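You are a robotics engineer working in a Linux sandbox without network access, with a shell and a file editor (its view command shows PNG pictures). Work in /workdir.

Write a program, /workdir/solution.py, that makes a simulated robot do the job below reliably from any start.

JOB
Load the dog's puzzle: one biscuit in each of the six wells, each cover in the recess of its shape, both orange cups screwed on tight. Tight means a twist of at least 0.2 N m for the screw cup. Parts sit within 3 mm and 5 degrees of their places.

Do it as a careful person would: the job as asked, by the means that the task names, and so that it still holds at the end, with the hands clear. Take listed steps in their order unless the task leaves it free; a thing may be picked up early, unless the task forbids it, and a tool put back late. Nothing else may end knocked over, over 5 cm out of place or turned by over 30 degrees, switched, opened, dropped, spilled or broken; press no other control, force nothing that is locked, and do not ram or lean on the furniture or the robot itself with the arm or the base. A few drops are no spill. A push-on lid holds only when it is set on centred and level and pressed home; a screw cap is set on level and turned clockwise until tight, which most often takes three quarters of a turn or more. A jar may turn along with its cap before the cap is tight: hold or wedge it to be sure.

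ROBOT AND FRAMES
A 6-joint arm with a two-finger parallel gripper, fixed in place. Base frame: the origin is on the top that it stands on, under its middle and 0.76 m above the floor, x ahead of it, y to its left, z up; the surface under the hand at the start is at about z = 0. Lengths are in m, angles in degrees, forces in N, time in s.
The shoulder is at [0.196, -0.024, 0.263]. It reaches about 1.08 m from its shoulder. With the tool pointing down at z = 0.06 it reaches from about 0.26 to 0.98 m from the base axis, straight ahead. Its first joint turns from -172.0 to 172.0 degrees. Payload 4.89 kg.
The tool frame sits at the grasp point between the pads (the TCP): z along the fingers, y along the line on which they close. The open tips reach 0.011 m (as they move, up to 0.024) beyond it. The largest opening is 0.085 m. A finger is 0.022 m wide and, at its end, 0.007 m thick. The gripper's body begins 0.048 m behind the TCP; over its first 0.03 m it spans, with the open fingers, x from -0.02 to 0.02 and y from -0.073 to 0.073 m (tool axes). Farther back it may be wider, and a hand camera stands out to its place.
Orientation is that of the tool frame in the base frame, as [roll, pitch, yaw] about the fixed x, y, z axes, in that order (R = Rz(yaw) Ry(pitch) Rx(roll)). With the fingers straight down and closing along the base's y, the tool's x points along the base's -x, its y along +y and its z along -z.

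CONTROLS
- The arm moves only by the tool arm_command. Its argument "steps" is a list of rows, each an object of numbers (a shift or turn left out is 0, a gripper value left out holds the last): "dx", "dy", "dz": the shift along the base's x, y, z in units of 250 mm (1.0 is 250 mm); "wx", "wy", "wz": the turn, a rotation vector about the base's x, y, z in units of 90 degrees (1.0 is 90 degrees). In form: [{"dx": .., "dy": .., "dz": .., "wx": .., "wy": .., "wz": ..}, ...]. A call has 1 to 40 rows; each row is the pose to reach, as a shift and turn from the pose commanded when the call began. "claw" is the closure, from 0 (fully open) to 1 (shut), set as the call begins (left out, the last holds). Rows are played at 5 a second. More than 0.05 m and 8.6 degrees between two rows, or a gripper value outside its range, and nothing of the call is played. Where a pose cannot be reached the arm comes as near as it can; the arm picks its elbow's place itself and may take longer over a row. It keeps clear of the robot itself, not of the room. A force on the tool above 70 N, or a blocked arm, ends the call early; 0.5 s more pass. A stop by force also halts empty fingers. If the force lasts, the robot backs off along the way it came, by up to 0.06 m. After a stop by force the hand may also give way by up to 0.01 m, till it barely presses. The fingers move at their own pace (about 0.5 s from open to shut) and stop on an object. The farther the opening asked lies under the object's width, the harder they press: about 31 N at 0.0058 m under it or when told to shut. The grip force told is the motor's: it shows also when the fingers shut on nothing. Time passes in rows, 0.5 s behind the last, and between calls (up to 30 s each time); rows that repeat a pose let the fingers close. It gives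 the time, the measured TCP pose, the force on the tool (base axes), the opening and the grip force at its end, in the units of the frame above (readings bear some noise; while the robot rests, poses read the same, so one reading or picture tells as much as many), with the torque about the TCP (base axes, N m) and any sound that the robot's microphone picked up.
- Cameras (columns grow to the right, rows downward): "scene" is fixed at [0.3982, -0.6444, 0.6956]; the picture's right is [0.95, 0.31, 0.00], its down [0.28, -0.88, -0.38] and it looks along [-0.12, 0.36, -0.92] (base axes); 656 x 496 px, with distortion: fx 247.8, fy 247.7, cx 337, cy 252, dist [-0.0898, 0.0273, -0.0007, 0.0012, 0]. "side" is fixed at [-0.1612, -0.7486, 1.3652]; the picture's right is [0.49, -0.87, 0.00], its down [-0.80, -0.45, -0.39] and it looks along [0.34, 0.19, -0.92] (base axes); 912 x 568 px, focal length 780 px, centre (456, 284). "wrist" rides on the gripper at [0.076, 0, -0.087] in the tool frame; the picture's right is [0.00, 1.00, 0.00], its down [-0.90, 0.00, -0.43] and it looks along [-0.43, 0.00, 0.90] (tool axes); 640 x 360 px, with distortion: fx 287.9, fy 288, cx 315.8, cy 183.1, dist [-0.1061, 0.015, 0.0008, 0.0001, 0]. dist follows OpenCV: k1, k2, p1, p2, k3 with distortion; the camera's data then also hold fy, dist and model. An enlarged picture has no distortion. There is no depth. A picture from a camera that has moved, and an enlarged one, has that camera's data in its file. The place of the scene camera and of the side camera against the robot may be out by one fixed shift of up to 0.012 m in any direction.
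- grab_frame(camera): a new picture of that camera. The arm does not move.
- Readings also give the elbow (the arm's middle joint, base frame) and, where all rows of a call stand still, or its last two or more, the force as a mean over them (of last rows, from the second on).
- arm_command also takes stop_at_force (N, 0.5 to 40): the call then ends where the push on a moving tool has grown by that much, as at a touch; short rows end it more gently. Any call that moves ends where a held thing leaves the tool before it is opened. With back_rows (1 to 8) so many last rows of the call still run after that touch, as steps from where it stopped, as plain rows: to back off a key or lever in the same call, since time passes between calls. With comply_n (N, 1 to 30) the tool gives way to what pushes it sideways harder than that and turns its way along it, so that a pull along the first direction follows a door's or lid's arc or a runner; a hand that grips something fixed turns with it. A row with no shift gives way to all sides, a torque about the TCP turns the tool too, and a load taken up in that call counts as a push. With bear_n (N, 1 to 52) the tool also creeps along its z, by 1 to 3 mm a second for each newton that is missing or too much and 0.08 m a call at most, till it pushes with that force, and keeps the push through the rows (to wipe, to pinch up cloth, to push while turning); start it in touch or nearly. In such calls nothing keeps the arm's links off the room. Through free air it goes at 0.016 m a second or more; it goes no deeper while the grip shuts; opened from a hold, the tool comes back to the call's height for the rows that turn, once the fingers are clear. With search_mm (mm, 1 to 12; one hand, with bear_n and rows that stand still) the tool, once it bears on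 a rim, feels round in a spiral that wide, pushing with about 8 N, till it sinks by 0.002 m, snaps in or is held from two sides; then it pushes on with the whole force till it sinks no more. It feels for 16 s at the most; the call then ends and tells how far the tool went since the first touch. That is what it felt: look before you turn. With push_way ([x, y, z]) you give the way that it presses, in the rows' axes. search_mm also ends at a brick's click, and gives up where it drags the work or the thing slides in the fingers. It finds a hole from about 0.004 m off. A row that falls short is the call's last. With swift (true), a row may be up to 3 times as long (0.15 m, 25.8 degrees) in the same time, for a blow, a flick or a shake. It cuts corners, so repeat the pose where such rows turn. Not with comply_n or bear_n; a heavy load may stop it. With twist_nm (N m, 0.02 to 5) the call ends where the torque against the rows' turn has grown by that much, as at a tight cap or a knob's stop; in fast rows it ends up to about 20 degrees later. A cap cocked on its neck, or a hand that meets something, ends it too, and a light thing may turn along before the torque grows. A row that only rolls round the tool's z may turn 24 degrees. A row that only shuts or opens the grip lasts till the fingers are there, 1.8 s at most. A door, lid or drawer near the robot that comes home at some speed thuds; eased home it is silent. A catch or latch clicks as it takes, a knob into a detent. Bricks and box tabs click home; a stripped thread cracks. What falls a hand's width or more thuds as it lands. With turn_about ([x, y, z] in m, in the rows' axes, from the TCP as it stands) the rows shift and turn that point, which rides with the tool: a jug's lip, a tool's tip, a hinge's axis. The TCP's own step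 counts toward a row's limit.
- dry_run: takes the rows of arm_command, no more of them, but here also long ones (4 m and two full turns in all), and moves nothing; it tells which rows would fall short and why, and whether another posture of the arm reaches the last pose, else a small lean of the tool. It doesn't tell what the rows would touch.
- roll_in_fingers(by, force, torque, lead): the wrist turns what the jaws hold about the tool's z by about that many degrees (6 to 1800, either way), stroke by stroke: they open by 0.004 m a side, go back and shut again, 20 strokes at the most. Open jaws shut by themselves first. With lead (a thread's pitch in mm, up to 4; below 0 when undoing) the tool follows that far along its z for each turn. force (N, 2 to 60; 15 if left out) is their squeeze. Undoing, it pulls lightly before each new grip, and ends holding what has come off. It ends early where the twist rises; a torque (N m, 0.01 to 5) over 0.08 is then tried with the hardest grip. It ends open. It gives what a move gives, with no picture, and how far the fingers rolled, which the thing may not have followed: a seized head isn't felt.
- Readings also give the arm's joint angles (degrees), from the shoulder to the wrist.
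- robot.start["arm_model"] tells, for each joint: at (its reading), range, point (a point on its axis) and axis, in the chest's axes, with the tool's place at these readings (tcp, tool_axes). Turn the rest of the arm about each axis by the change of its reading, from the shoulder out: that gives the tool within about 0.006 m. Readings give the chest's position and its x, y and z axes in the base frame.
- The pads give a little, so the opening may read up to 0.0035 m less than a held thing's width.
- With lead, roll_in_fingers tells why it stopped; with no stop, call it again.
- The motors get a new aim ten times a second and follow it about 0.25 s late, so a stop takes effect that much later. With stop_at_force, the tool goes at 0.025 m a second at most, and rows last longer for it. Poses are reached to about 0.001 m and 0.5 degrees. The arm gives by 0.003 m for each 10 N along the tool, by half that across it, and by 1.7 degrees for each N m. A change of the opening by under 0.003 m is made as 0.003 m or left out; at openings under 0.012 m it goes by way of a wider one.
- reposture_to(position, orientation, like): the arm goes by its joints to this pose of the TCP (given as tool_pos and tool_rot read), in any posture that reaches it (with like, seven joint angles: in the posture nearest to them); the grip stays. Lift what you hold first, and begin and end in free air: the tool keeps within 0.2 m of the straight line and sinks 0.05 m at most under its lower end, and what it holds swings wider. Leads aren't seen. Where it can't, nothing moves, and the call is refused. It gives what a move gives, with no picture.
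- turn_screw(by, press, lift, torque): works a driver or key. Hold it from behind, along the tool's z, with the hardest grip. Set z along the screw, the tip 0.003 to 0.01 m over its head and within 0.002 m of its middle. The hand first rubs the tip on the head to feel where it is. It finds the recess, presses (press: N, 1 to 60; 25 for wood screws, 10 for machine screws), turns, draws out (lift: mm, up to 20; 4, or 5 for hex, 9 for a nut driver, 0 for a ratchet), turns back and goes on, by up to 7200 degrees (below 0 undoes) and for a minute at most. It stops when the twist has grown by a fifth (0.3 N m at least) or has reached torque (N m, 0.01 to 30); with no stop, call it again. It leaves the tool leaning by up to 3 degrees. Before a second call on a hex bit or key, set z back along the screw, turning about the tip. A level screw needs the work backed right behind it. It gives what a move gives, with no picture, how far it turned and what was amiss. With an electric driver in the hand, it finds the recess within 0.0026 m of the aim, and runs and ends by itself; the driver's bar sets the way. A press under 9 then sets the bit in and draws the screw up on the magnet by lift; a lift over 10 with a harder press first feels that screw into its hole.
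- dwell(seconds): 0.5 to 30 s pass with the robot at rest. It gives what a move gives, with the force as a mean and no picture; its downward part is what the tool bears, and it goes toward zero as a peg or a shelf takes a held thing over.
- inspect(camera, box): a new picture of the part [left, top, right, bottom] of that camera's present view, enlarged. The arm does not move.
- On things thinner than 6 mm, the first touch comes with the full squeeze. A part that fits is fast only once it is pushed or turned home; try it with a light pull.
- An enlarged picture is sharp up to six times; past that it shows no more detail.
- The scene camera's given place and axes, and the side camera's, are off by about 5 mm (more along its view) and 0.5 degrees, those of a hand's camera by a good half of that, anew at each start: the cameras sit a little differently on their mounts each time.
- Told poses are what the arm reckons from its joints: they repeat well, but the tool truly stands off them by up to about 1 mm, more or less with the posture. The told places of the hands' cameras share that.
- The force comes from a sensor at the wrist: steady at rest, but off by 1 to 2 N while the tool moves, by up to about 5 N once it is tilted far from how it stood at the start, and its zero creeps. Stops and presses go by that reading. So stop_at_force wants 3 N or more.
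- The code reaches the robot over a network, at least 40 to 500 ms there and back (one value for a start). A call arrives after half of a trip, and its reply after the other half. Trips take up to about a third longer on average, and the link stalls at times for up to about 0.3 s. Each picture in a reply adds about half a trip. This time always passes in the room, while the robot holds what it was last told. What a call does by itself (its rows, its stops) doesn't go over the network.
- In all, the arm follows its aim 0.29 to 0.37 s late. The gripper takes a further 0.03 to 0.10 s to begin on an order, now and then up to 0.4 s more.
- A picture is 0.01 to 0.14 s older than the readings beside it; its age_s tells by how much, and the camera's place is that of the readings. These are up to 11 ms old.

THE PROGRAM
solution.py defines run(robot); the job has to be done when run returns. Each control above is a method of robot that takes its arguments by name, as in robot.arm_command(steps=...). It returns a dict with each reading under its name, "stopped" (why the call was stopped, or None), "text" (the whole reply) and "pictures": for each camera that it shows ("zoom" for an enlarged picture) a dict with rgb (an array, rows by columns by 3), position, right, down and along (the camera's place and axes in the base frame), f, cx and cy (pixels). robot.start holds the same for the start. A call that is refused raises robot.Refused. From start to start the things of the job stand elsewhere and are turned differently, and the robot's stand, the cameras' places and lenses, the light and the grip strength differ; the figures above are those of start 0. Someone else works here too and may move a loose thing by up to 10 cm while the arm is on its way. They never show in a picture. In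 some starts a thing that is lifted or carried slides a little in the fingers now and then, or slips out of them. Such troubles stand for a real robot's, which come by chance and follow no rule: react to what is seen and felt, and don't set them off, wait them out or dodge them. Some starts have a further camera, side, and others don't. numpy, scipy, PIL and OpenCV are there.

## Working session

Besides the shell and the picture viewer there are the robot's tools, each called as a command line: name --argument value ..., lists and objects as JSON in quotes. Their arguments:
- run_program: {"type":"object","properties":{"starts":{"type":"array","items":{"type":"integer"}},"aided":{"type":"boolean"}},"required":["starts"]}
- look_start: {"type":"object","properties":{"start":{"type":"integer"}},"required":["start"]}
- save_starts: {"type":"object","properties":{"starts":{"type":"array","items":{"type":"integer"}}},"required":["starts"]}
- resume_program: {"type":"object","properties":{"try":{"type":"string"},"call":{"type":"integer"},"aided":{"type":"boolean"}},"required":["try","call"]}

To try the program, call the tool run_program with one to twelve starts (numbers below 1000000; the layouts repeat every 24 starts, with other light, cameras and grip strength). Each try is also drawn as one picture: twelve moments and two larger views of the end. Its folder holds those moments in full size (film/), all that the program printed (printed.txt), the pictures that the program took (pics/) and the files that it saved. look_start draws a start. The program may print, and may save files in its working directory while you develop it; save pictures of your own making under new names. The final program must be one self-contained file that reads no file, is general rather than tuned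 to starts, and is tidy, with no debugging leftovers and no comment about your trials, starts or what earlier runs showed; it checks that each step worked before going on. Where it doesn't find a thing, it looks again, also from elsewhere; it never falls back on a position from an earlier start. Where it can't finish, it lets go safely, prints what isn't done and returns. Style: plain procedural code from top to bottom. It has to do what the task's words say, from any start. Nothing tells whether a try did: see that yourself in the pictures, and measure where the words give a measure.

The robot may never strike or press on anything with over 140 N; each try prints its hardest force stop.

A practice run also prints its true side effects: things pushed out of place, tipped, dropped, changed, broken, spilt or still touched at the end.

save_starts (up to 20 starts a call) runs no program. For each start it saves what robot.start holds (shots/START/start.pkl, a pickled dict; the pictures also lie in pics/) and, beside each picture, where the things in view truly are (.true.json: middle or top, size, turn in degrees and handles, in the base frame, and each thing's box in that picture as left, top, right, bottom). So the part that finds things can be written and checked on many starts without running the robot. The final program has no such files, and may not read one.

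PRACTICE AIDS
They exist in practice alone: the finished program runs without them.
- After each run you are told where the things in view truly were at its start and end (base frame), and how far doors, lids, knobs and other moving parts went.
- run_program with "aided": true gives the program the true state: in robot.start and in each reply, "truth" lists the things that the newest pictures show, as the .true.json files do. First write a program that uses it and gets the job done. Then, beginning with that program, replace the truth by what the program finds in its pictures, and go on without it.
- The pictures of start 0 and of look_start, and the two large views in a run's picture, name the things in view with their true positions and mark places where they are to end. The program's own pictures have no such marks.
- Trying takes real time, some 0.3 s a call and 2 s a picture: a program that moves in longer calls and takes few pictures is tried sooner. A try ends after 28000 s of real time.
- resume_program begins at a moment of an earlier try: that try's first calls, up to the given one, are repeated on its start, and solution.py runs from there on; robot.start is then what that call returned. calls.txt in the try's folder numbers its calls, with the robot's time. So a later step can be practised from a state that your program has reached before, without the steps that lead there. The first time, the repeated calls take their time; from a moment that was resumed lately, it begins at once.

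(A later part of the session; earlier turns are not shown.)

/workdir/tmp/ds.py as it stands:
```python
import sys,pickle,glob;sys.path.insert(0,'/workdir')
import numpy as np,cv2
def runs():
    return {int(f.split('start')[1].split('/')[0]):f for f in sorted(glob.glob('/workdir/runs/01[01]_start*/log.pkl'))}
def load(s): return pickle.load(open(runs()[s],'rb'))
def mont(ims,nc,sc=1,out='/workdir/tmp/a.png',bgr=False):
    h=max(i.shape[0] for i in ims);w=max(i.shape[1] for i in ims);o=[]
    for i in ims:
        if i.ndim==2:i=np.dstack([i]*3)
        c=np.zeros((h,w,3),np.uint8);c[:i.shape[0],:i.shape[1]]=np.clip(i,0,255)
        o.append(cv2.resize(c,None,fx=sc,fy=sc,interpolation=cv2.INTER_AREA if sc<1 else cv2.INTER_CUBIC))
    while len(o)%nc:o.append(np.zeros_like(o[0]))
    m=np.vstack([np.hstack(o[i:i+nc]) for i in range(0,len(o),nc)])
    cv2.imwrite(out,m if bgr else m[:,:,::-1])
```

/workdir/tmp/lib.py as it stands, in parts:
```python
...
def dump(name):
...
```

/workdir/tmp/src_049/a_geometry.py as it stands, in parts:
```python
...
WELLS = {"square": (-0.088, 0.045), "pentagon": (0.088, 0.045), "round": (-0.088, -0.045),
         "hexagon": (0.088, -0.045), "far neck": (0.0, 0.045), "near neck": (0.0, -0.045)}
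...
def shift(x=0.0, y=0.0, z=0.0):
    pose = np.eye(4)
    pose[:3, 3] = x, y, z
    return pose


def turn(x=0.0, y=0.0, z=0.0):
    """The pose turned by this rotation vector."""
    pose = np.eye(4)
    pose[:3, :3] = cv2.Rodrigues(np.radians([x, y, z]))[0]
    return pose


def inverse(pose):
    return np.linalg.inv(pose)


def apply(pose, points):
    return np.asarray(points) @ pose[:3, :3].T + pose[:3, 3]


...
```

```bash
cd /workdir/tmp && cat > q28.py <<'EOF'
from lib import *
W6=np.array(list(WELLS.values()))
for d in sorted(glob.glob('/workdir/runs/0[1-4]*_start*')):
    s=int(d.split('start')[1])
    if s%24!=3 or not os.path.exists(d+'/dump.pkl'): continue
    D=pickle.load(open(d+'/dump.pkl','rb')); print(d); last=''
    if not any('screw_cup' in e['stack'] for e in D): continue
    for e in D:
        T=e['truth'] or []
        pz=[t for t in T if t['name']=='dog puzzle']
        if not pz: continue
        P=shift(*pz[0]['centre'][:2])@turn(z=pz[0]['yaw']); o={}
        for t in T:
            if t['name']=='bone biscuit' and abs(t['centre'][2]-.015)<.0011:
                q=apply(inverse(P),t['centre'])[:2]; k=np.linalg.norm(W6-q,axis=1).argmin()
                if np.linalg.norm(W6[k]-q)<.008: o[k]=((q-W6[k])*1e3).round(1),t['yaw']-pz[0]['yaw']
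        st=[s for s in e['stack'] if s in('load_biscuit','fit_cover','screw_cup','slide_puzzle')]
        line_=f"{st[:1]} {pz[0]['centre'][:2]} {pz[0]['yaw']} "+' '.join(f"{k}:{o[k][0]}" for k in sorted(o))
        if len(o)==6 and line_!=last: print('  #',e['n'],line_); last=line_
EOF
python q28.py | cut -c1-190; grep -n -A22 "slide_puzzle" ../runs/036_start171/log.txt | grep -E "slide_puzzle|feel_to|set_open|!!|screw_cup" | cut -c1-220
```

```text
/workdir/runs/014_start51
/workdir/runs/015_start75
  # 470 ['load_biscuit'] [0.423, 0.141] 138.0 0:[ 0.4 -0.1] 1:[0.1 0.7] 2:[-0.5  4.3] 3:[-1.2 -0.6] 4:[ 0.2 -0.4] 5:[-0.9  1.1]
  # 475 ['fit_cover'] [0.423, 0.141] 138.0 0:[ 0.4 -0.1] 1:[0.1 0.7] 2:[-0.5  4.3] 3:[-1.2 -0.6] 4:[ 0.2 -0.4] 5:[-0.9  1.1]
  # 572 ['screw_cup'] [0.423, 0.141] 138.0 0:[ 0.4 -0.1] 1:[0.1 0.7] 2:[0.2 5. ] 3:[-0.4  0.1] 4:[1.  0.3] 5:[-0.9  1.1]
  # 609 ['screw_cup'] [0.419, 0.14] 137.0 0:[ 0.4 -0.9] 1:[-0.1  1.5] 2:[0.9 3.5] 3:[0.3 0.2] 4:[ 0.8 -0.5] 5:[-0.1  1.1]
  # 616 ['slide_puzzle'] [0.419, 0.14] 137.0 0:[ 0.4 -0.9] 1:[-0.1  1.5] 2:[0.9 3.5] 3:[0.3 0.2] 4:[ 0.8 -0.5] 5:[-0.1  1.1]
  # 626 ['slide_puzzle'] [0.39, 0.087] 139.0 0:[-1.9 -2.6] 1:[ 2.2 -2.4] 2:[1.2 0. ] 3:[ 0.1 -3. ] 4:[ 2.3 -1.9] 5:[-0.2  1.1]
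  # 635 ['screw_cup'] [0.39, 0.087] 139.0 0:[-1.9 -2.6] 1:[ 2.2 -2.4] 2:[1.2 0. ] 3:[ 0.1 -3. ] 4:[ 2.3 -1.9] 5:[-0.2  1.1]
  # 664 ['screw_cup'] [0.388, 0.088] 139.0 0:[-3.3 -2.5] 1:[ 0.9 -0.9] 2:[ 0.5 -0.6] 3:[-0.6 -2.2] 4:[ 0.9 -1.8] 5:[-1.   0.4]
/workdir/runs/016_start99
  # 217 ['load_biscuit'] [0.436, 0.122] 135.0 0:[-0.4  1. ] 1:[-1.  1.] 2:[-2.5 -0.3] 3:[1.1 1.2] 4:[2.1 2.4] 5:[ 0.7 -1. ]
  # 222 ['fit_cover'] [0.436, 0.122] 135.0 0:[-0.4  1. ] 1:[-1.  1.] 2:[-2.5 -0.3] 3:[1.1 1.2] 4:[2.1 2.4] 5:[ 0.7 -1. ]
  # 322 ['screw_cup'] [0.436, 0.122] 135.0 0:[-0.4  1. ] 1:[-1.  1.] 2:[-2.5 -0.3] 3:[1.1 1.2] 4:[2.1 2.4] 5:[ 0.7 -1. ]
  # 352 ['screw_cup'] [0.434, 0.121] 135.0 0:[0.3 0.3] 1:[-1.  -0.5] 2:[-2.5 -0.3] 3:[ 1.1 -0.3] 4:[2.1 1. ] 5:[-0.  -1.7]
  # 360 ['slide_puzzle'] [0.434, 0.121] 135.0 0:[0.3 0.3] 1:[-1.  -0.5] 2:[-2.5 -0.3] 3:[ 1.1 -0.3] 4:[2.1 1. ] 5:[-0.  -1.7]
  # 370 ['slide_puzzle'] [0.372, 0.074] 142.0 0:[-1.5 -2. ] 1:[ 1.2 -3.2] 2:[-3.1 -0.8] 3:[ 0.9 -2.3] 4:[2.9 1.7] 5:[-0.1 -2. ]
  # 373 ['screw_cup'] [0.372, 0.074] 142.0 0:[-1.5 -2. ] 1:[ 1.2 -3.2] 2:[-3.1 -0.8] 3:[ 0.9 -2.3] 4:[2.9 1.7] 5:[-0.1 -2. ]
  # 405 ['screw_cup'] [0.371, 0.074] 142.0 0:[-2.3 -2.6] 1:[ 1.2 -3.2] 2:[-2.5 -1.6] 3:[ 0.9 -2.3] 4:[2.9 1.7] 5:[ 0.7 -1.4]
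/workdir/runs/020_start123
  # 199 ['load_biscuit'] [0.436, 0.124] 136.0 0:[0.4 1.1] 1:[-0.9  0.2] 2:[-2.6 -0.8] 3:[-1.8  0.4] 4:[-0.6 -1.1] 5:[-1.5 -0.9]
  # 204 ['fit_cover'] [0.436, 0.124] 136.0 0:[0.4 1.1] 1:[-0.9  0.2] 2:[-2.6 -0.8] 3:[-1.8  0.4] 4:[-0.6 -1.1] 5:[-1.5 -0.9]
  # 230 ['fit_cover'] [0.436, 0.124] 136.0 0:[-0.3  1.8] 1:[-0.9  0.2] 2:[-2.6 -0.8] 3:[-1.8  0.4] 4:[ 0.1 -0.4] 5:[-2.2 -0.2]
  # 305 ['screw_cup'] [0.436, 0.124] 136.0 0:[-0.3  1.8] 1:[-0.9  0.2] 2:[-2.6 -0.8] 3:[-1.8  0.4] 4:[ 0.1 -0.4] 5:[-2.2 -0.2]
  # 333 ['screw_cup'] [0.434, 0.123] 135.0 0:[0.3 1.7] 1:[-1.  -0.5] 2:[-1.8 -1. ] 3:[-1.   0.5] 4:[-0.7 -0.5] 5:[-1.4 -0.3]
  # 341 ['slide_puzzle'] [0.434, 0.123] 135.0 0:[0.3 1.7] 1:[-1.  -0.5] 2:[-1.8 -1. ] 3:[-1.   0.5] 4:[-0.7 -0.5] 5:[-1.4 -0.3]
  # 351 ['slide_puzzle'] [0.372, 0.075] 141.0 0:[-1.1 -0.1] 1:[ 1.1 -2.5] 2:[-2.2 -1. ] 3:[-1.2 -1.8] 4:[ 0.4 -1. ] 5:[-1.9 -0.3]
  # 354 ['screw_cup'] [0.372, 0.075] 141.0 0:[-1.1 -0.1] 1:[ 1.1 -2.5] 2:[-2.2 -1. ] 3:[-1.2 -1.8] 4:[ 0.4 -1. ] 5:[-1.9 -0.3]
  # 386 ['screw_cup'] [0.368, 0.076] 139.0 0:[-2.5 -1.8] 1:[-0.7 -2.2] 2:[-2.6 -3.2] 3:[-1.2 -1.5] 4:[-1.2 -1. ] 5:[-1.1 -1. ]
/workdir/runs/025_start147
  # 211 ['load_biscuit'] [0.436, 0.124] 136.0 0:[-1.   2.5] 1:[0.5 1.5] 2:[-2.6 -0.8] 3:[ 0.3 -0.4] 4:[-1.3 -0.4] 5:[ 0.6 -0.3]
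  # 216 ['fit_cover'] [0.436, 0.124] 136.0 0:[-1.   2.5] 1:[0.5 1.5] 2:[-2.6 -0.8] 3:[ 0.3 -0.4] 4:[-1.3 -0.4] 5:[ 0.6 -0.3]
  # 320 ['screw_cup'] [0.436, 0.123] 137.0 0:[-0.2  2.7] 1:[ 1.3 -0. ] 2:[-2.7  0.1] 3:[ 0.2 -1.2] 4:[-0.6 -0.4] 5:[-0.2 -0.3]
  # 348 ['screw_cup'] [0.434, 0.123] 136.0 0:[-1.   2.5] 1:[0.5 1.5] 2:[-1.9 -0.1] 3:[ 0.3 -0.4] 4:[-1.3 -0.4] 5:[ 0.6 -0.3]
  # 356 ['slide_puzzle'] [0.434, 0.123] 136.0 0:[-1.   2.5] 1:[0.5 1.5] 2:[-1.9 -0.1] 3:[ 0.3 -0.4] 4:[-1.3 -0.4] 5:[ 0.6 -0.3]
  # 366 ['slide_puzzle'] [0.371, 0.074] 141.0 0:[-2.7 -1.3] 1:[ 2.  -0.4] 2:[-2.2 -1. ] 3:[ 1.  -1.3] 4:[-1.  -0.8] 5:[0.3 0.2]
  # 369 ['screw_cup'] [0.371, 0.074] 141.0 0:[-2.7 -1.3] 1:[ 2.  -0.4] 2:[-2.2 -1. ] 3:[ 1.  -1.3] 4:[-1.  -0.8] 5:[0.3 0.2]
  # 401 ['screw_cup'] [0.369, 0.074] 142.0 0:[-1.9  0.2] 1:[ 2.2 -1.2] 2:[-2.3 -0.2] 3:[ 0.2 -2.9] 4:[-1.1 -1.4] 5:[-0.5  0.2]
/workdir/runs/034_start171
  # 221 ['load_biscuit'] [0.429, 0.094] 124.0 0:[ 0.  -0.1] 1:[0.4 0.3] 2:[-2.7  0. ] 3:[-0.6 -0.7] 4:[-0.9  0.2] 5:[2.3 0.1]
  # 226 ['fit_cover'] [0.429, 0.094] 124.0 0:[ 0.  -0.1] 1:[0.4 0.3] 2:[-2.7  0. ] 3:[-0.6 -0.7] 4:[-0.9  0.2] 5:[2.3 0.1]
  # 277 ['fit_cover'] [0.428, 0.094] 124.0 0:[-0.5 -1. ] 1:[-0.4  0.8] 2:[-2.7  0. ] 3:[-0.9  0.7] 4:[-0.9  0.2] 5:[2.8 0.9]
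  # 328 ['screw_cup'] [0.428, 0.093] 124.0 0:[ 0.3 -1.5] 1:[0.4 0.3] 2:[-1.8 -0.6] 3:[-0.   0.1] 4:[-0.  -0.3] 5:[3.6 0.3]
  # 359 ['screw_cup'] [0.419, 0.094] 124.0 0:[-0.5 -1. ] 1:[0.4 0.3] 2:[-3.2 -0.8] 3:[-0.6 -0.7] 4:[-0.9  0.2] 5:[2.3 0.1]
  # 373 ['screw_cup'] [0.412, 0.092] 123.0 0:[ 0.4 -0. ] 1:[ 0.2 -0.9] 2:[-3.5 -0.5] 3:[-0.1 -1.4] 4:[ 0.  -0.9] 5:[ 1.7 -0.2]
  # 387 ['screw_cup'] [0.406, 0.09] 121.0 0:[-1.  -0.9] 1:[0.4 1.1] 2:[-3.1 -1.8] 3:[0.5 0. ] 4:[-1.  -0.1] 5:[ 2.7 -1. ]
  # 401 ['screw_cup'] [0.398, 0.086] 118.0 0:[-0.8  1.1] 1:[0.8 0.6] 2:[-2.6 -1.9] 3:[0.4 0.3] 4:[-0.2 -0.7] 5:[ 2.  -0.2]
  # 414 ['slide_puzzle'] [0.388, 0.083] 116.0 0:[-1.5  2. ] 1:[ 0.6 -0.3] 2:[-4.1 -2.4] 3:[ 0.1 -0.2] 4:[-0.4 -0.3] 5:[ 1.8 -1.5]
  # 427 ['slide_puzzle'] [0.416, 0.086] 113.0 0:[-0.9  1.4] 1:[1.  0.9] 2:[-3.6 -1.9] 3:[0.8 0.8] 4:[-0.5 -0.2] 5:[ 2.4 -0.6]
  # 430 ['screw_cup'] [0.416, 0.086] 113.0 0:[-0.9  1.4] 1:[1.  0.9] 2:[-3.6 -1.9] 3:[0.8 0.8] 4:[-0.5 -0.2] 5:[ 2.4 -0.6]
  # 442 ['screw_cup'] [0.412, 0.088] 112.0 0:[-1.   1.7] 1:[-1.1  1.9] 2:[-3.3 -2.2] 3:[1.5 2.4] 4:[-1.3 -0.2] 5:[ 2.3 -0.1]
  # 455 ['screw_cup'] [0.404, 0.088] 111.0 0:[-1.1  2. ] 1:[-0.4  1.7] 2:[-2.7 -1.6] 3:[1.6 2.1] 4:[-0.8  0.3] 5:[ 2.7 -1. ]
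  # 463 ['slide_puzzle'] [0.404, 0.088] 111.0 0:[-1.1  2. ] 1:[-0.4  1.7] 2:[-2.7 -1.6] 3:[1.6 2.1] 4:[-0.8  0.3] 5:[ 2.7 -1. ]
  # 473 ['slide_puzzle'] [0.365, 0.083] 125.0 0:[-1.9  0.9] 1:[-0.2 -1.5] 2:[-2.7 -2.6] 3:[0.9 1.1] 4:[-1.5 -0. ] 5:[ 2.3 -0.5]
  # 482 ['screw_cup'] [0.365, 0.083] 125.0 0:[-1.9  0.9] 1:[-0.2 -1.5] 2:[-2.7 -2.6] 3:[0.9 1.1] 4:[-1.5 -0. ] 5:[ 2.3 -0.5]
  # 509 ['screw_cup'] [0.362, 0.084] 125.0 0:[-2.5  0.1] 1:[-1.  -0.9] 2:[-3.3 -3.4] 3:[0.3 0.3] 4:[-2.  -0.8] 5:[ 1.7 -1.4]
/workdir/runs/036_start171
  # 217 ['load_biscuit'] [0.436, 0.124] 136.0 0:[0.4 1.1] 1:[-0.2 -0.6] 2:[-1.2 -0.8] 3:[0.3 1. ] 4:[-0.6  0.3] 5:[0.6 1.1]
  # 222 ['fit_cover'] [0.436, 0.124] 136.0 0:[0.4 1.1] 1:[-0.2 -0.6] 2:[-1.2 -0.8] 3:[0.3 1. ] 4:[-0.6  0.3] 5:[0.6 1.1]
  # 326 ['screw_cup'] [0.436, 0.124] 136.0 0:[0.4 1.1] 1:[-0.2 -0.6] 2:[-1.2 -0.8] 3:[0.3 1. ] 4:[-0.6  0.3] 5:[0.6 1.1]
  # 354 ['screw_cup'] [0.434, 0.124] 136.0 0:[1.1 1.8] 1:[ 0.5 -1.3] 2:[-1.9 -0.1] 3:[ 0.3 -0.4] 4:[0.1 1. ] 5:[-0.   1.9]
  # 362 ['slide_puzzle'] [0.434, 0.124] 136.0 0:[1.1 1.8] 1:[ 0.5 -1.3] 2:[-1.9 -0.1] 3:[ 0.3 -0.4] 4:[0.1 1. ] 5:[-0.   1.9]
  # 372 ['slide_puzzle'] [0.372, 0.076] 141.0 0:[-1.3 -1.5] 1:[ 0.2 -4.5] 2:[-1.5 -1.8] 3:[ 0.2 -2. ] 4:[-0.3 -0.2] 5:[-0.4  1. ]
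  # 375 ['screw_cup'] [0.372, 0.076] 141.0 0:[-1.3 -1.5] 1:[ 0.2 -4.5] 2:[-1.5 -1.8] 3:[ 0.2 -2. ] 4:[-0.3 -0.2] 5:[-0.4  1. ]
  # 403 ['screw_cup'] [0.369, 0.076] 141.0 0:[-2.1 -2.1] 1:[ 0.2 -4.5] 2:[-1.5 -1.8] 3:[ 0.2 -2. ] 4:[-1.  -0.8] 5:[-0.4  1. ]
/workdir/runs/041_start51
129: [168s #96] slide_puzzle <438.3 124.5 0.1 y136.2 t0.0>
133-  feel_to False goal <396.7 109.2 59.7 y-54.0 t0.0> at <396.7 109.2 59.7 y-54.0 t0.0> F [0.3, -0.4, 0.8]
134-  set_opening 0.0470 -> 0.052 22.5N
135-  feel_to False goal <469.5 157.0 59.7 y-58.8 t0.0> at <467.5 154.9 58.0 y-58.9 t0.4> F [-3.4, -3.7, 0.4]
136-  set_opening 0.0700 -> 0.0707 0.1N
545: [610s #359] slide_puzzle <368.3 74.5 0.1 y141.2 t0.0>
549-  feel_to False goal <464.6 156.9 59.7 y135.6 t0.0> at <464.6 156.9 59.7 y135.6 t0.0> F [0.0, -0.6, -0.1]
550-  set_opening 0.0470 -> 0.0504 14.9N
551-  feel_to False goal <396.6 109.6 59.7 y141.2 t0.0> at <399.7 110.7 60.5 y141.0 t0.5> F [7.4, 6.0, 1.3]
552-  set_opening 0.0700 -> 0.0699 0.1N
556- [638s #372] screw_cup near neck
```

```bash
cd /workdir; cmp solution.py tmp/final_049.py && echo same
```

```text
same
```

```bash
cd /workdir; cat src/g_card.py
```

```text
# ---------------------------------------------------------------- making room to work

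# Nearer to the first joint than this, the arm is folded too tight to feel its way, or to turn a cup steadily.
NEAREST = {well: 0.357 if well in NECKS else 0.32 for well in WELLS}


def outlines_on_table():
    """Points round the boards and the parts that lie on the table."""
    things = [(part.pose, part.kind) for part in loose() if part.score > 0.45 and not on_puzzle(part.pose[:3, 3])]
    things += [(pose, name) for name, pose in W.props.items() if name != "plate"]
    return np.vstack([apply(pose, EDGES[name][:, :3]) for pose, name in things] + [W.arm.axis])


def shoulder_gap(card):
    """The least room between the card and the shoulder while the arm works round the puzzle."""
    middle = np.degrees(np.arctan2(W.puzzle[1, 3] - W.arm.axis[1], W.puzzle[0, 3] - W.arm.axis[0]))
    upper = np.vstack([arm_spheres(pose_of([swing, 0.5, 0.1, 0, 0, 0]))[0]
                       for swing in np.arange(max(-110, middle - 80), middle + 45, 3)])
    return (gap_to(placed(card, [card_solid()])[0], upper[:, :3]) - upper[:, 3]).min()


def outward(card):
    """1 if the card's x axis points away from the robot, else -1."""
    return np.sign((card[:3, 3] - W.arm.axis) @ card[:3, 0])


def slide_card(goal):
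    """Pinches the card's top edge, as near its middle as the arm can, and slides the card to the goal."""
    for _ in range(4):
        if not look_at_card():
            continue
        if distance(W.card, goal) < 0.008:
            return
        card, way = W.card, goal[:3, 3] - W.card[:3, 3]
        for along, yaw in product(outward(card) * np.array([0, 0.045, 0.09]), (0, 180)):
            edge = card @ CARD_FACE @ shift(along, SHEET - 0.002, -0.0015)
            pinch = edge @ turn(x=-90) @ turn(z=yaw) @ POINTING_DOWN
            if travel(pinch @ shift(z=-0.045), 0.035, then=[pinch, shift(*way) @ pinch]):
                if not feel_to(pinch, 3.0):
                    set_opening(0.0)
                    feel_to(shift(*way) @ W.tool, 10.0)
                    W.card = shift(*(W.tool - pinch)[:2, 3]) @ card
                    set_opening(0.035)
                follow(line(W.tool, W.tool @ shift(z=-0.06), 0.015))
                break
    if not look_at_card() or distance(W.card, goal) > 0.02:
        print("The card could not be slid to its place.")


def make_room():
    """Where the shoulder would sweep through the card, slides the card aside; it goes back at the end."""
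    if shoulder_gap(W.card) > 0.002:
        return
    survey(max(lookouts()[:2], key=np.linalg.norm), 0.36, props=True)
    things = np.vstack([outlines_on_table(), apply(W.puzzle, EDGES["puzzle sketch"][:, :3])])
    for back in (0.004, 0.012, 0.022):
        goals = [W.card @ shift(outward(W.card) * along, back) for along in np.arange(0.01, 0.155, 0.005)]
        goal = next((goal for goal in goals if shoulder_gap(goal) > 0.012), goals[-1])
        if gap_to(placed(goal, [card_solid()])[0], things).min() > 0.008:
            break
    W.card_home = W.card
    slide_card(goal)


def put_card_back():
    if W.card_home is not None:
        slide_card(W.card_home)


def range_of(well, puzzle):
    return np.linalg.norm((apply(puzzle, [*WELLS[well], 0]) - W.arm.axis)[:2])


def puzzle_can_slide(goal):
    """Whether the puzzle's way to the goal is clear, with room left for the hand beside the card."""
    things, rim = outlines_on_table(), EDGES["puzzle sketch"][:, :3] * [1, 1, 0]
    least = min(0.008, gap_to_puzzle(things).min() - 0.001)
    return all(gap_to(placed(pose, puzzle_solids())[0], things).min() > least
               and all(gap_to(solid, apply(pose, rim)).min() > 0.02 for solid in STAND + card_solids())
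               for pose in line(W.puzzle, goal, 0.02))


def slide_puzzle(goal):
    """Slides the puzzle to the goal by the neck that is farther from the robot."""
    neck = max(NECKS, key=lambda neck: range_of(neck, W.puzzle))
    look_into(neck)
    pose = reach_over(well_pose(neck, BY_NECK.height), BY_NECK.opening, unit((goal - W.puzzle)[:3, 3]))
    if not feel_to(pose) and squeeze(BY_NECK):
        grip = inverse(W.tool) @ W.puzzle
        feel_to(shift(z=W.puzzle[2, 3] - goal[2, 3]) @ goal @ inverse(grip), 25.0)
        set_puzzle(W.tool @ grip)
    set_opening(BY_NECK.opening)
    draw_back()
    look_into(neck)


def bring_in_reach(well):
    """If this well is too near the robot, slides the puzzle out as little as will do for all wells."""
    def cost(goal):
        too_near = max(NEAREST[name] - range_of(name, goal) for name in WELLS)
        return 20 * max(0.0, too_near) + distance(goal, W.puzzle) + 0.001 * angle_between(goal, W.puzzle)

    if range_of(well, W.puzzle) > NEAREST[well] - 0.009:
        return
    goals = sorted(pose_grid(W.puzzle, 0.13, 0.01, range(-20, 21, 5)), key=cost)
    goal = next(filter(puzzle_can_slide, goals), W.puzzle)
    if distance(goal, W.puzzle) > 0.005:
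        if W.puzzle_home is None:
            W.puzzle_home = W.puzzle
        slide_puzzle(goal)


def put_puzzle_back():
    home, W.puzzle_home = W.puzzle_home, None
    if home is not None and puzzle_can_slide(home):
        slide_puzzle(home)
```

```bash
cd /workdir; cat src/h_job.py
```

```text
# ---------------------------------------------------------------- loading the puzzle

TIGHT_TWIST = 0.32


def line_up(goals_now):
    """Carries the held part over its place and measures both again till they agree.

    goals_now gives the tool poses that would put the part in its place; the chosen one is returned.
    """
    def over(goal):
        return shift(z=CARRY_HEIGHT + 0.001 - (goal @ W.grip)[2, 3]) @ goal

    def awkwardness(goal):
        return 180 - tilt_of(goal) + 2 * tilt_of(goal @ W.grip) + 0.1 * wrist_turn(goal)

    just_found = False
    for _ in range(5):
        spheres, solids = hand_spheres(W.hold.opening), obstacles()
        for goal in sorted(goals_now(), key=awkwardness):
            if clearance(shift(z=0.008) @ goal, spheres, solids) > 0 and travel(over(goal), then=[goal]):
                break
        else:
            W.unsure_at = W.puzzle[:3, 3]
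            raise Failed(f"there is no clear way to bring the {W.held.kind} to its place")
        check_grip()
        if not check_puzzle() and not just_found:
            find_puzzle_again()
            just_found = True
            continue
        for better in goals_now():
            if distance(better, goal) < 0.006 and angle_between(better, goal) < 5:
                follow(line(W.tool, shift(z=0.014) @ better, 0.008, 2.0))
                return better
    raise Failed(f"the {W.held.kind} could not be lined up with its place")


def lower_into(goals_now, slack):
    """Lowers the held part till it is within `slack` of the depth of its place, feeling for the hole if need be."""
    for _ in range(4):
        goal = line_up(goals_now)
        feel_to(goal, 4.0)
        if W.tool[2, 3] - goal[2, 3] > slack:
            note(W.robot.arm_command(steps=[{}] * 3, bear_n=8, search_mm=4, push_way=[0, 0, -1]))
        if W.tool[2, 3] - goal[2, 3] < slack:
            return
        rise(0.02)
    raise Failed(f"the {W.held.kind} would not go into its place")


def top_over(well, height):
    """Touches what sits on a well; gives how far its top is over this height."""
    return touch(well_pose(well, height - 0.006)) - 0.006


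def biscuit_in(well, faintest):
    """Looks straight into a well; gives the biscuit that shows in it, or None.

    The floor of an empty well shows only soft shadows. A biscuit has small dark dots or, if it lies upside down,
    at least an outline sharper than `faintest`.
    """
    look_into(well)
    floor = well_pose(well, WELL_FLOOR)
    view = snap_close(floor[:3, 3], 0.034)
    x, y = np.meshgrid(*[np.linspace(-0.02, 0.02, 161)] * 2)
    grey = sample(view.image, project(view, apply(floor, np.dstack([x, y, np.full_like(x, BISCUIT_TOP)])))).mean(axis=2)
    dots = cv2.GaussianBlur(grey, (0, 0), 4) - cv2.GaussianBlur(grey, (0, 0), 2)
    edges = abs(cv2.GaussianBlur(grey, (0, 0), 3) - cv2.GaussianBlur(grey, (0, 0), 1.5))
    if dots[np.hypot(x, y) < 0.013].max() < 0.088 and np.percentile(edges[np.hypot(x, y) < 0.0175], 95) < faintest:
        return None
    pose, _ = search("sunk biscuit", [view], pose_grid(floor, 0.004, 0.001, range(0, 180, 4)), 0.0012, 0.0005)
    share = refine("sunk biscuit", [view], pose, 0.001)[1]
    return SimpleNamespace(kind="biscuit", pose=pose, score=share, well=well, misses=[])


def sweep_rim(well):
    """Sweeps the shut fingers inward just over a well's rim, from all round, to push in what is caught on it."""
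    rim = well_pose(well, (NECK_TOP if well in NECKS else PUZZLE_TOP) + 0.002)
    for angle in W.random.uniform(0, 60) + np.arange(0, 360, 60):
        way = turn(z=angle)[:3, 0]
        pose = reach_over(shift(*0.042 * way) @ rim, 0.0, way)
        if not feel_to(pose, 3.0):
            feel_to(shift(*-0.036 * way) @ pose, 3.0)
        rise(0.04)


def holds_biscuit(well, faintest):
    """Tells whether a biscuit is in a well. One that is caught on the rim or lies aside is brought to the middle."""
    for tries_left in reversed(range(6)):
        biscuit = biscuit_in(well, faintest)
        if biscuit is None:
            return False
        middle = well_pose(well, WELL_FLOOR + BISCUIT_TOP - 0.003)
        # Where the picture does not plainly show a biscuit lying flat, the fingers feel how high it stands.
        height = 0.003 if biscuit.score > 0.72 else touch(middle)
        if not height:
            return False
        aside = (biscuit.pose - middle)[:2, 3]
        if tries_left and height > 0.006:
            sweep_rim(well)
        elif tries_left and np.linalg.norm(aside) > 0.0023:
            touch(shift(*aside / 2) @ middle, -aside)
        else:
            break
    for part in loose("biscuit"):
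        if np.linalg.norm((part.pose - middle)[:2, 3]) < 0.03:
            forget(part)
    W.parts.append(biscuit)
    return True


def part_in(well, kind):
    return next((part for part in W.parts if part.kind == kind and part.well == well), None)


def load_biscuit(well):
    def goals_now():
        """The biscuit over the middle of the well, and the finger tips just over what they are too wide for."""
        rim = NECK_TOP if well in NECKS else LEDGE if W.hold is BY_WAIST else PUZZLE_TOP
        middle, tip = apply(W.grip, [0, 0, BISCUIT_TOP / 2]), tip_reach(W.opening)
        goals = []
        for yaw, lean in product(range(0, 360, 30), range(-64, 65, 8)):
            pose = turn(z=yaw) @ turn(y=lean) @ POINTING_DOWN @ shift(*-middle)
            lowest = apply(pose, [[x, 0, tip] for x in (-HALF_FINGER, HALF_FINGER)])[:, 2].min()
            goals.append(well_pose(well, rim + 0.001 - lowest) @ pose)
        return [goal for goal in goals if tilt_of(goal @ W.grip) < 36]

    def suits(part):
        """Let go by its waist, a biscuit may roll onto its edge in a neck; such a one waits for a shallow well."""
        return well not in NECKS or not part.misses and any(hold is not BY_WAIST for hold, _ in grasps_for(part)[:1])

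    if W.strays["biscuit"] and holds_biscuit(well, 0.024):
        return
    take("biscuit", suits)
    lower_into(goals_now, 0.0025)
    let_go()
    if not holds_biscuit(well, 0.013):
        raise Failed("the biscuit does not lie in its well")
    W.unsure_at = None
    W.strays["biscuit"] -= 1


def fit_cover(kind):
    def goals_now():
        sides = COVERS[kind][0] or 12
        return [well_pose(kind, LEDGE - 0.002) @ turn(z=360 * side / sides) @ inverse(W.grip) for side in range(sides)]

    take(kind)
    cover = W.held
    lower_into(goals_now, 0.005)
    release()
    if not -0.003 < top_over(kind, LEDGE + KNOB_TOP) < 0.0022:
        raise Failed("the cover does not sit down in its recess")
    cover.well = kind


def twist_tight():
    """Turns the cup in small steps, bearing on it to hold the puzzle, till the wrist reads a tight twist."""
    twist = 0.0
    set_opening(0.0)
    if abs(W.opening - BY_RIM.width) < 0.004:
        note(W.robot.arm_command(steps=[{}] * 3, bear_n=10))
        slack = W.reply["moment"][2]
        for _ in range(16):
            note(W.robot.arm_command(steps=[{"wz": -3 / 90}] * 3, bear_n=10))
            twist = W.reply["moment"][2] - slack
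            if twist > TIGHT_TWIST or W.reply["stopped"]:
                break
    set_opening(BY_RIM.opening)
    draw_back()
    return twist > TIGHT_TWIST


def roll_cup(neck, cup, degrees):
    """Rolls the cup on its neck till the twist rises or, turned the other way, till it comes off."""
    if feel_to(reach_over(well_pose(neck, cup.pose[2, 3] - W.puzzle[2, 3] + BY_RIM.height + 0.002), BY_RIM.opening)):
        draw_back()
        raise Failed("the fingers met something beside the cup")
    limit = {"torque": 0.14} if degrees > 0 else {}
    note(W.robot.roll_in_fingers(by=degrees, force=25, lead=CUP_PITCH_MM * int(np.sign(degrees)), **limit))


def screw_cup(neck):
    def goals_now():
        return [well_pose(neck, NECK_TOP - 0.008) @ turn(z=yaw) @ inverse(W.grip) for yaw in range(0, 360, 30)]

    cup = part_in(neck, "cup")
    if cup is None:
        take("cup")
        cup = W.held
        lower_into(goals_now, 0.005)
        cup.well = neck
        release()
    else:
        look_into(neck)
    roll_cup(neck, cup, 720)
    cup.pose = well_pose(neck, CUP_HOME)
    tight = twist_tight()
    check_puzzle()
    top = top_over(neck, CUP_HOME + CUP_TOP)
    if tight and abs(top) < 0.0018:
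        return
    cup.pose = well_pose(neck, CUP_HOME + top)
    if tight or top > 0.0065:
        roll_cup(neck, cup, -720)
        set_opening(BY_RIM.opening)
    if tight or not -0.004 < top < 0.0065:
        cup.well = None
    raise Failed("the cup is not screwed down tight")


def screw_last_cup(neck):
    """The puzzle is slid by this neck, so it goes back to its own place before the neck is capped."""
    put_puzzle_back()
    screw_cup(neck)


def attempt(step, well, tries=7):
    """Does one step of the job, beginning it anew after a mishap; tells whether it worked."""
    for _ in range(tries):
        try:
            tidy_hand()
            bring_in_reach(well)
            step(well)
            return True
        except (Failed, W.robot.Refused) as trouble:
            print(f"At the {well} well: {trouble}.")
            if isinstance(trouble, Missing):
                break
    return False


def load_puzzle(undone):
    """Does the steps in the order that the card gives, striking each from `undone` once it is checked."""
    find_scene()
    make_room()
    calibrate_camera()
    for place in lookouts()[:2]:
        survey(place, 0.36, props=True)
    # The wells farthest from the biscuits come first, so that no biscuit is carried over a full well.
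    source = np.median([part.pose[:3, 3] for part in loose("biscuit")[:6]] or [W.arm.axis], axis=0)
    wells = sorted(WELLS, key=lambda well: -np.linalg.norm(well_pose(well, 0)[:3, 3] - source))
    for well in wells + wells:
        if ("biscuit", well) in undone and attempt(load_biscuit, well):
            undone.remove(("biscuit", well))
    for well in COVERS:
        if ("biscuit", well) not in undone and attempt(fit_cover, well):
            undone.remove(("cover", well))
    inner, outer = sorted(NECKS, key=lambda neck: range_of(neck, W.puzzle))
    for well, step in ((inner, screw_cup), (outer, screw_last_cup)):
        if ("biscuit", well) not in undone and attempt(step, well):
            undone.remove(("cup", well))


def run(robot):
    vars(W).update(robot=robot, arm=arm_measures(robot.start), random=np.random.default_rng(0), mountings=[],
                   mount_error=np.eye(4), puzzle=None, puzzle_home=None, card=None, card_home=None, props={},
                   prop_scores={}, parts=[], held=None, unsure_at=None, strays=Counter())
    note(robot.start)
    W.lens = make_view(robot.start["pictures"]["wrist"])
    undone = [(thing, well) for well in WELLS for thing in ("biscuit", "cup" if well in NECKS else "cover")]
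    for step in (lambda: load_puzzle(undone), tidy_hand, put_card_back, lambda: rise(0.06)):
        try:
            step()
        except (Failed, robot.Refused) as trouble:
            print(f"Stopped: {trouble}.")
    for thing, well in undone:
        print(f"Not done: the {thing} of the {well} well.")
    if not undone:
        print("The puzzle is loaded.")
```

```bash
cd /workdir; cat build.sh; ls src tmp/x_* 2>/dev/null; cat src/z_debug.py; cat tmp/ed.py; cat tmp/x_open.py 2>/dev/null | head -60
```

```text
#!/bin/sh
# ./build.sh [final]
cd /workdir; cat src/[a-y]_*.py > solution.py
[ "$1" = final ] || cat src/z_debug.py >> solution.py
python -m pyflakes solution.py 2>/dev/null; python -m py_compile solution.py
tmp/x_card.py
tmp/x_dent.py
tmp/x_dent2.py
tmp/x_dent3.py
tmp/x_depth.py
tmp/x_drag.py
tmp/x_drop.py
tmp/x_edge.py
tmp/x_edge221.py
tmp/x_jam.py
tmp/x_nudge.py
tmp/x_open.py
tmp/x_upset.py
tmp/x_upset2.py

src:
a_geometry.py
b_motion.py
c_camera.py
d_fit.py
e_find.py
f_grasp.py
g_card.py
h_job.py
z_debug.py


# ---- development harness (not part of the final program)
import pickle as _pk, time as _time
np.set_printoptions(precision=1, suppress=True, linewidth=220)
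_log = open("log.txt", "w"); _depth = [0]; _dump = []; _truth = {}
def _f(x):
    if isinstance(x, np.ndarray) and x.shape == (4, 4):
        return f"<{x[0,3]*1e3:.1f} {x[1,3]*1e3:.1f} {x[2,3]*1e3:.1f} y{np.degrees(np.arctan2(x[1,0],x[0,0])):.1f} t{min(tilt_of(x),180-tilt_of(x)):.1f}>"
    if isinstance(x, np.ndarray): return str(x * 1e3) if x.size < 7 else f"arr{x.shape}"
    if isinstance(x, (float, np.floating)): return f"{x:.4g}"
    if isinstance(x, SimpleNamespace): return f"{x.kind}{_f(x.pose)}s{x.score:.2f}" if hasattr(x, "kind") else f"v{getattr(x,'n','')}"
    if isinstance(x, Hold): return {BY_ENDS: "ends", BY_CORNERS: "corners", BY_WAIST: "waist", BY_KNOB: "knob"}.get(x, "cup")
    if isinstance(x, (tuple, list)): return "(" + ",".join(map(_f, x[:8])) + ")"
    return "fn" if callable(x) else str(x)
def _w(*a): print(" " * _depth[0], *a, file=_log, flush=True)
def _wrap(name, quiet_in=(), short=None, silent=False):
    g = globals()[name]
    def f(*a, **k):
        mute = silent or any(n in _stack for n in quiet_in)
        if not mute and short is None: _w(f"[{W.reply.get('t',0) if hasattr(W,'reply') else 0:.0f}s #{_calls[0]}]", name, *map(_f, a))
        _stack.append(name); _depth[0] += 1
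        try: r = g(*a, **k)
        except Failed as e:
            if not mute and not getattr(e, "told", 0): _w("FAILED", name, e); e.told = 1
            raise
        finally: _stack.pop(); _depth[0] -= 1
        if not mute and short is not None: _w(name, short(a, r))
        elif not mute and r is not None: _w(" ->", name, _f(r))
        return r
    globals()[name] = f
_stack = []; _calls = [0]; _CAP = [1500]
def _true_held():
    if not _truth.get("t") or W.held is None: return ""
    c = apply(W.tool @ W.grip, [0, 0, {"biscuit": .006, "cup": .0115}.get(W.held.kind, .0155)])
    t = min(_truth["t"], key=lambda t: np.linalg.norm(np.array(t["centre"]) - c))
    return f"TRUE {t['name']} d{(np.array(t['centre']) - c) * 1e3} tilt {t.get('tilt')} yaw {t.get('yaw')} est {_f(W.tool @ W.grip)}"
_wrap("measure_fallen", (), lambda a, r: f"{r} {_f(a[0].pose)} tilt {tilt_of(a[0].pose):.0f} {_true_near(shift(*apply(a[0].pose, [0, 0, TOPS[a[0].kind] / 2])))}")
for _n in "turn_up find_scene look_at_card make_room slide_card calibrate_camera survey load_biscuit fit_cover screw_cup take line_up find_puzzle_again twist_tight slide_puzzle drag_clear".split(): _wrap(_n)
for _n in "parts_in note_props check_puzzle".split(): _wrap(_n, silent=True)
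_wrap("search", ("parts_in", "note_props", "check_grip"), lambda a, r: f"{a[0]} {_f(a[1])} {_f(r)}")
_wrap("refine", ("parts_in",), lambda a, r: f"{a[0]} {_f(r)}")
_wrap("note_parts", (), lambda a, r: " ".join(f"{p.kind[:3]}({p.pose[0,3]*1e3:.0f},{p.pose[1,3]*1e3:.0f} {p.score:.2f})" for p in W.parts if not p.well))
_wrap("approach", (), lambda a, r: f"{_f(r)} {r and posture_of(r[1])}")
_wrap("look_at", (), lambda a, r: f"{r} {posture_of(W.tool)}")
_wrap("glance_at", (), lambda a, r: f"{r} {posture_of(W.tool)}")
_wrap("likeliest_card", (), lambda a, r: f"{_f(r)}")
_wrap("holds_biscuit", (), lambda a, r: f"{a[0]} {r}")
def _true_near(p, r=0.045):
    return " ".join(f"[{t['name']} {(apply(inverse(p), t['centre']) * 1e3).round()} tilt {t.get('tilt')} z {t.get('foot_top_z')}]" for t in _truth.get("t", [])
                    if t["name"] not in ("dog puzzle", "leaflet") and "board" not in t["name"] and np.linalg.norm(np.array(t["centre"][:2]) - p[:2, 3]) < r)
_wrap("biscuit_in", (), lambda a, r: f"{a[0]} {r and round(r.score, 2)} {_true_near(well_pose(a[0], 0))}")
_wrap("touch", (), lambda a, r: f"{_f(a[0])} {_f(a[1]) if len(a) > 1 else ''} -> {r*1e3:.1f}")
_wrap("measure_part", (), lambda a, r: f"{r}")
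_wrap("top_over", (), lambda a, r: f"{a[0]} {r*1e3:.1f}")
_wrap("feel_to", (), lambda a, r: f"{r} goal {_f(a[0])} at {_f(W.tool)} F {W.reply['wrist_force']}")
_wrap("check_grip", (), lambda a, r: f"grip {_f(W.grip)} {W.opening} {_true_held()}")
_wrap("set_opening", (), lambda a, r: f"{a[0]:.4f} -> {W.opening} {W.reply['grasp_force']}N")
_mv = make_view
def make_view(picture):
    v = _mv(picture); v.n = _calls[0]
    _dump.append(dict(n=v.n, stack=list(_stack), pic={k: x for k, x in picture.items() if k != "rgb"}, tool=W.tool, opening=W.opening,
                      he=W.mount_error, puzzle=W.puzzle, card=W.card, props=dict(W.props), grip=W.grip.copy() if W.held else None, white=getattr(W, "white", None),
                      held=W.held.kind if W.held else None, parts=[(p.kind, p.pose, p.score, p.well) for p in W.parts], truth=_truth.get("t")))
    return v
_SKIP = ("t:", "tool_rot", "joint", "elbow", "chest", "wrist_force", "picture")
class _Robot:
    def __init__(s, r): s.r = r; s.start = r.start; s.Refused = r.Refused
    def __getattr__(s, n):
        def f(**k):
            _calls[0] += 1
            if W.reply.get("t", 0) > _CAP[0]: raise RuntimeError("dev time cap")
            try: r = getattr(s.r, n)(**k)
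            except s.Refused as e: _w("REFUSED", n, e); raise
            if r.get("truth"): _truth["t"] = r["truth"]
            tx = " ".join(l for l in r["text"].split("\n") if not l.startswith(_SKIP))
            hp = [l for l in r["text"].split("\n") if "hardest press" in l]
            if hp and hp != _truth.get("hp"):
                _truth["hp"] = hp; _w("!! PRESS", f"#{_calls[0]}", n, hp, "joints", r.get("joint angles"), "from", W.reply.get("joint angles"), r["tool_pos"], _stack); print("PRESS", hp)
            if n == "roll_in_fingers" or "search_mm" in k: _w("!!", f"#{_calls[0]}", n, tx[:700])
            elif "bear_n" in k: _w("bear", r["tool_pos"], r["tool_rot"][2], r["moment"], r.get("mean force"), r["stopped"] or "")
            elif (r.get("stopped") and "as was asked" not in r["stopped"]) or "out of reach" in tx or "sound" in tx or "thud" in tx or "heard" in tx:
                _w("!!", f"#{_calls[0]}", n, tx[:400])
            if n == "dry_run" and "would fall short" in r["text"]: _w("dry:", r["text"][:130].replace("\n", " "))
            return r
        return f
_run = run
def run(robot):
    t0, c0 = _time.time(), _time.process_time()
    try: _run(_Robot(robot))
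    except RuntimeError as e: print(e)
    finally:
        _w("END", f"robot {W.reply.get('t')} real {_time.time() - t0:.0f} cpu {_time.process_time() - c0:.0f} calls {_calls[0]} pics {len(_dump)}")
        _pk.dump(_dump, open("dump.pkl", "wb"))
def sub(f,a,b):
    f='/workdir/src/'+[x for x in __import__('os').listdir('/workdir/src') if x.startswith(f+'_')][0]
    s=open(f).read(); assert s.count(a)==1,(f,s.count(a),a); open(f,'w').write(s.replace(a,b))
def subfn(f,name,new):
    import re
    f='/workdir/src/'+[x for x in __import__('os').listdir('/workdir/src') if x.startswith(f+'_')][0]
    s=open(f).read(); i=s.index(f'def {name}('); m=re.search(r'\n\n\n(?=\S)|\n*\Z',s[i:]); 
    open(f,'w').write(s[:i]+new.strip('\n')+s[i+m.start():] if new else s[:i]+s[i+m.end():])

_CAP[0] = 330
def load_puzzle(undone):
    undone.clear()
    find_scene(); _w("CARD", _f(W.card)); make_room(); calibrate_camera(); print("calibrated", W.reply["t"], "slid" if W.card_home is not None else "")
```

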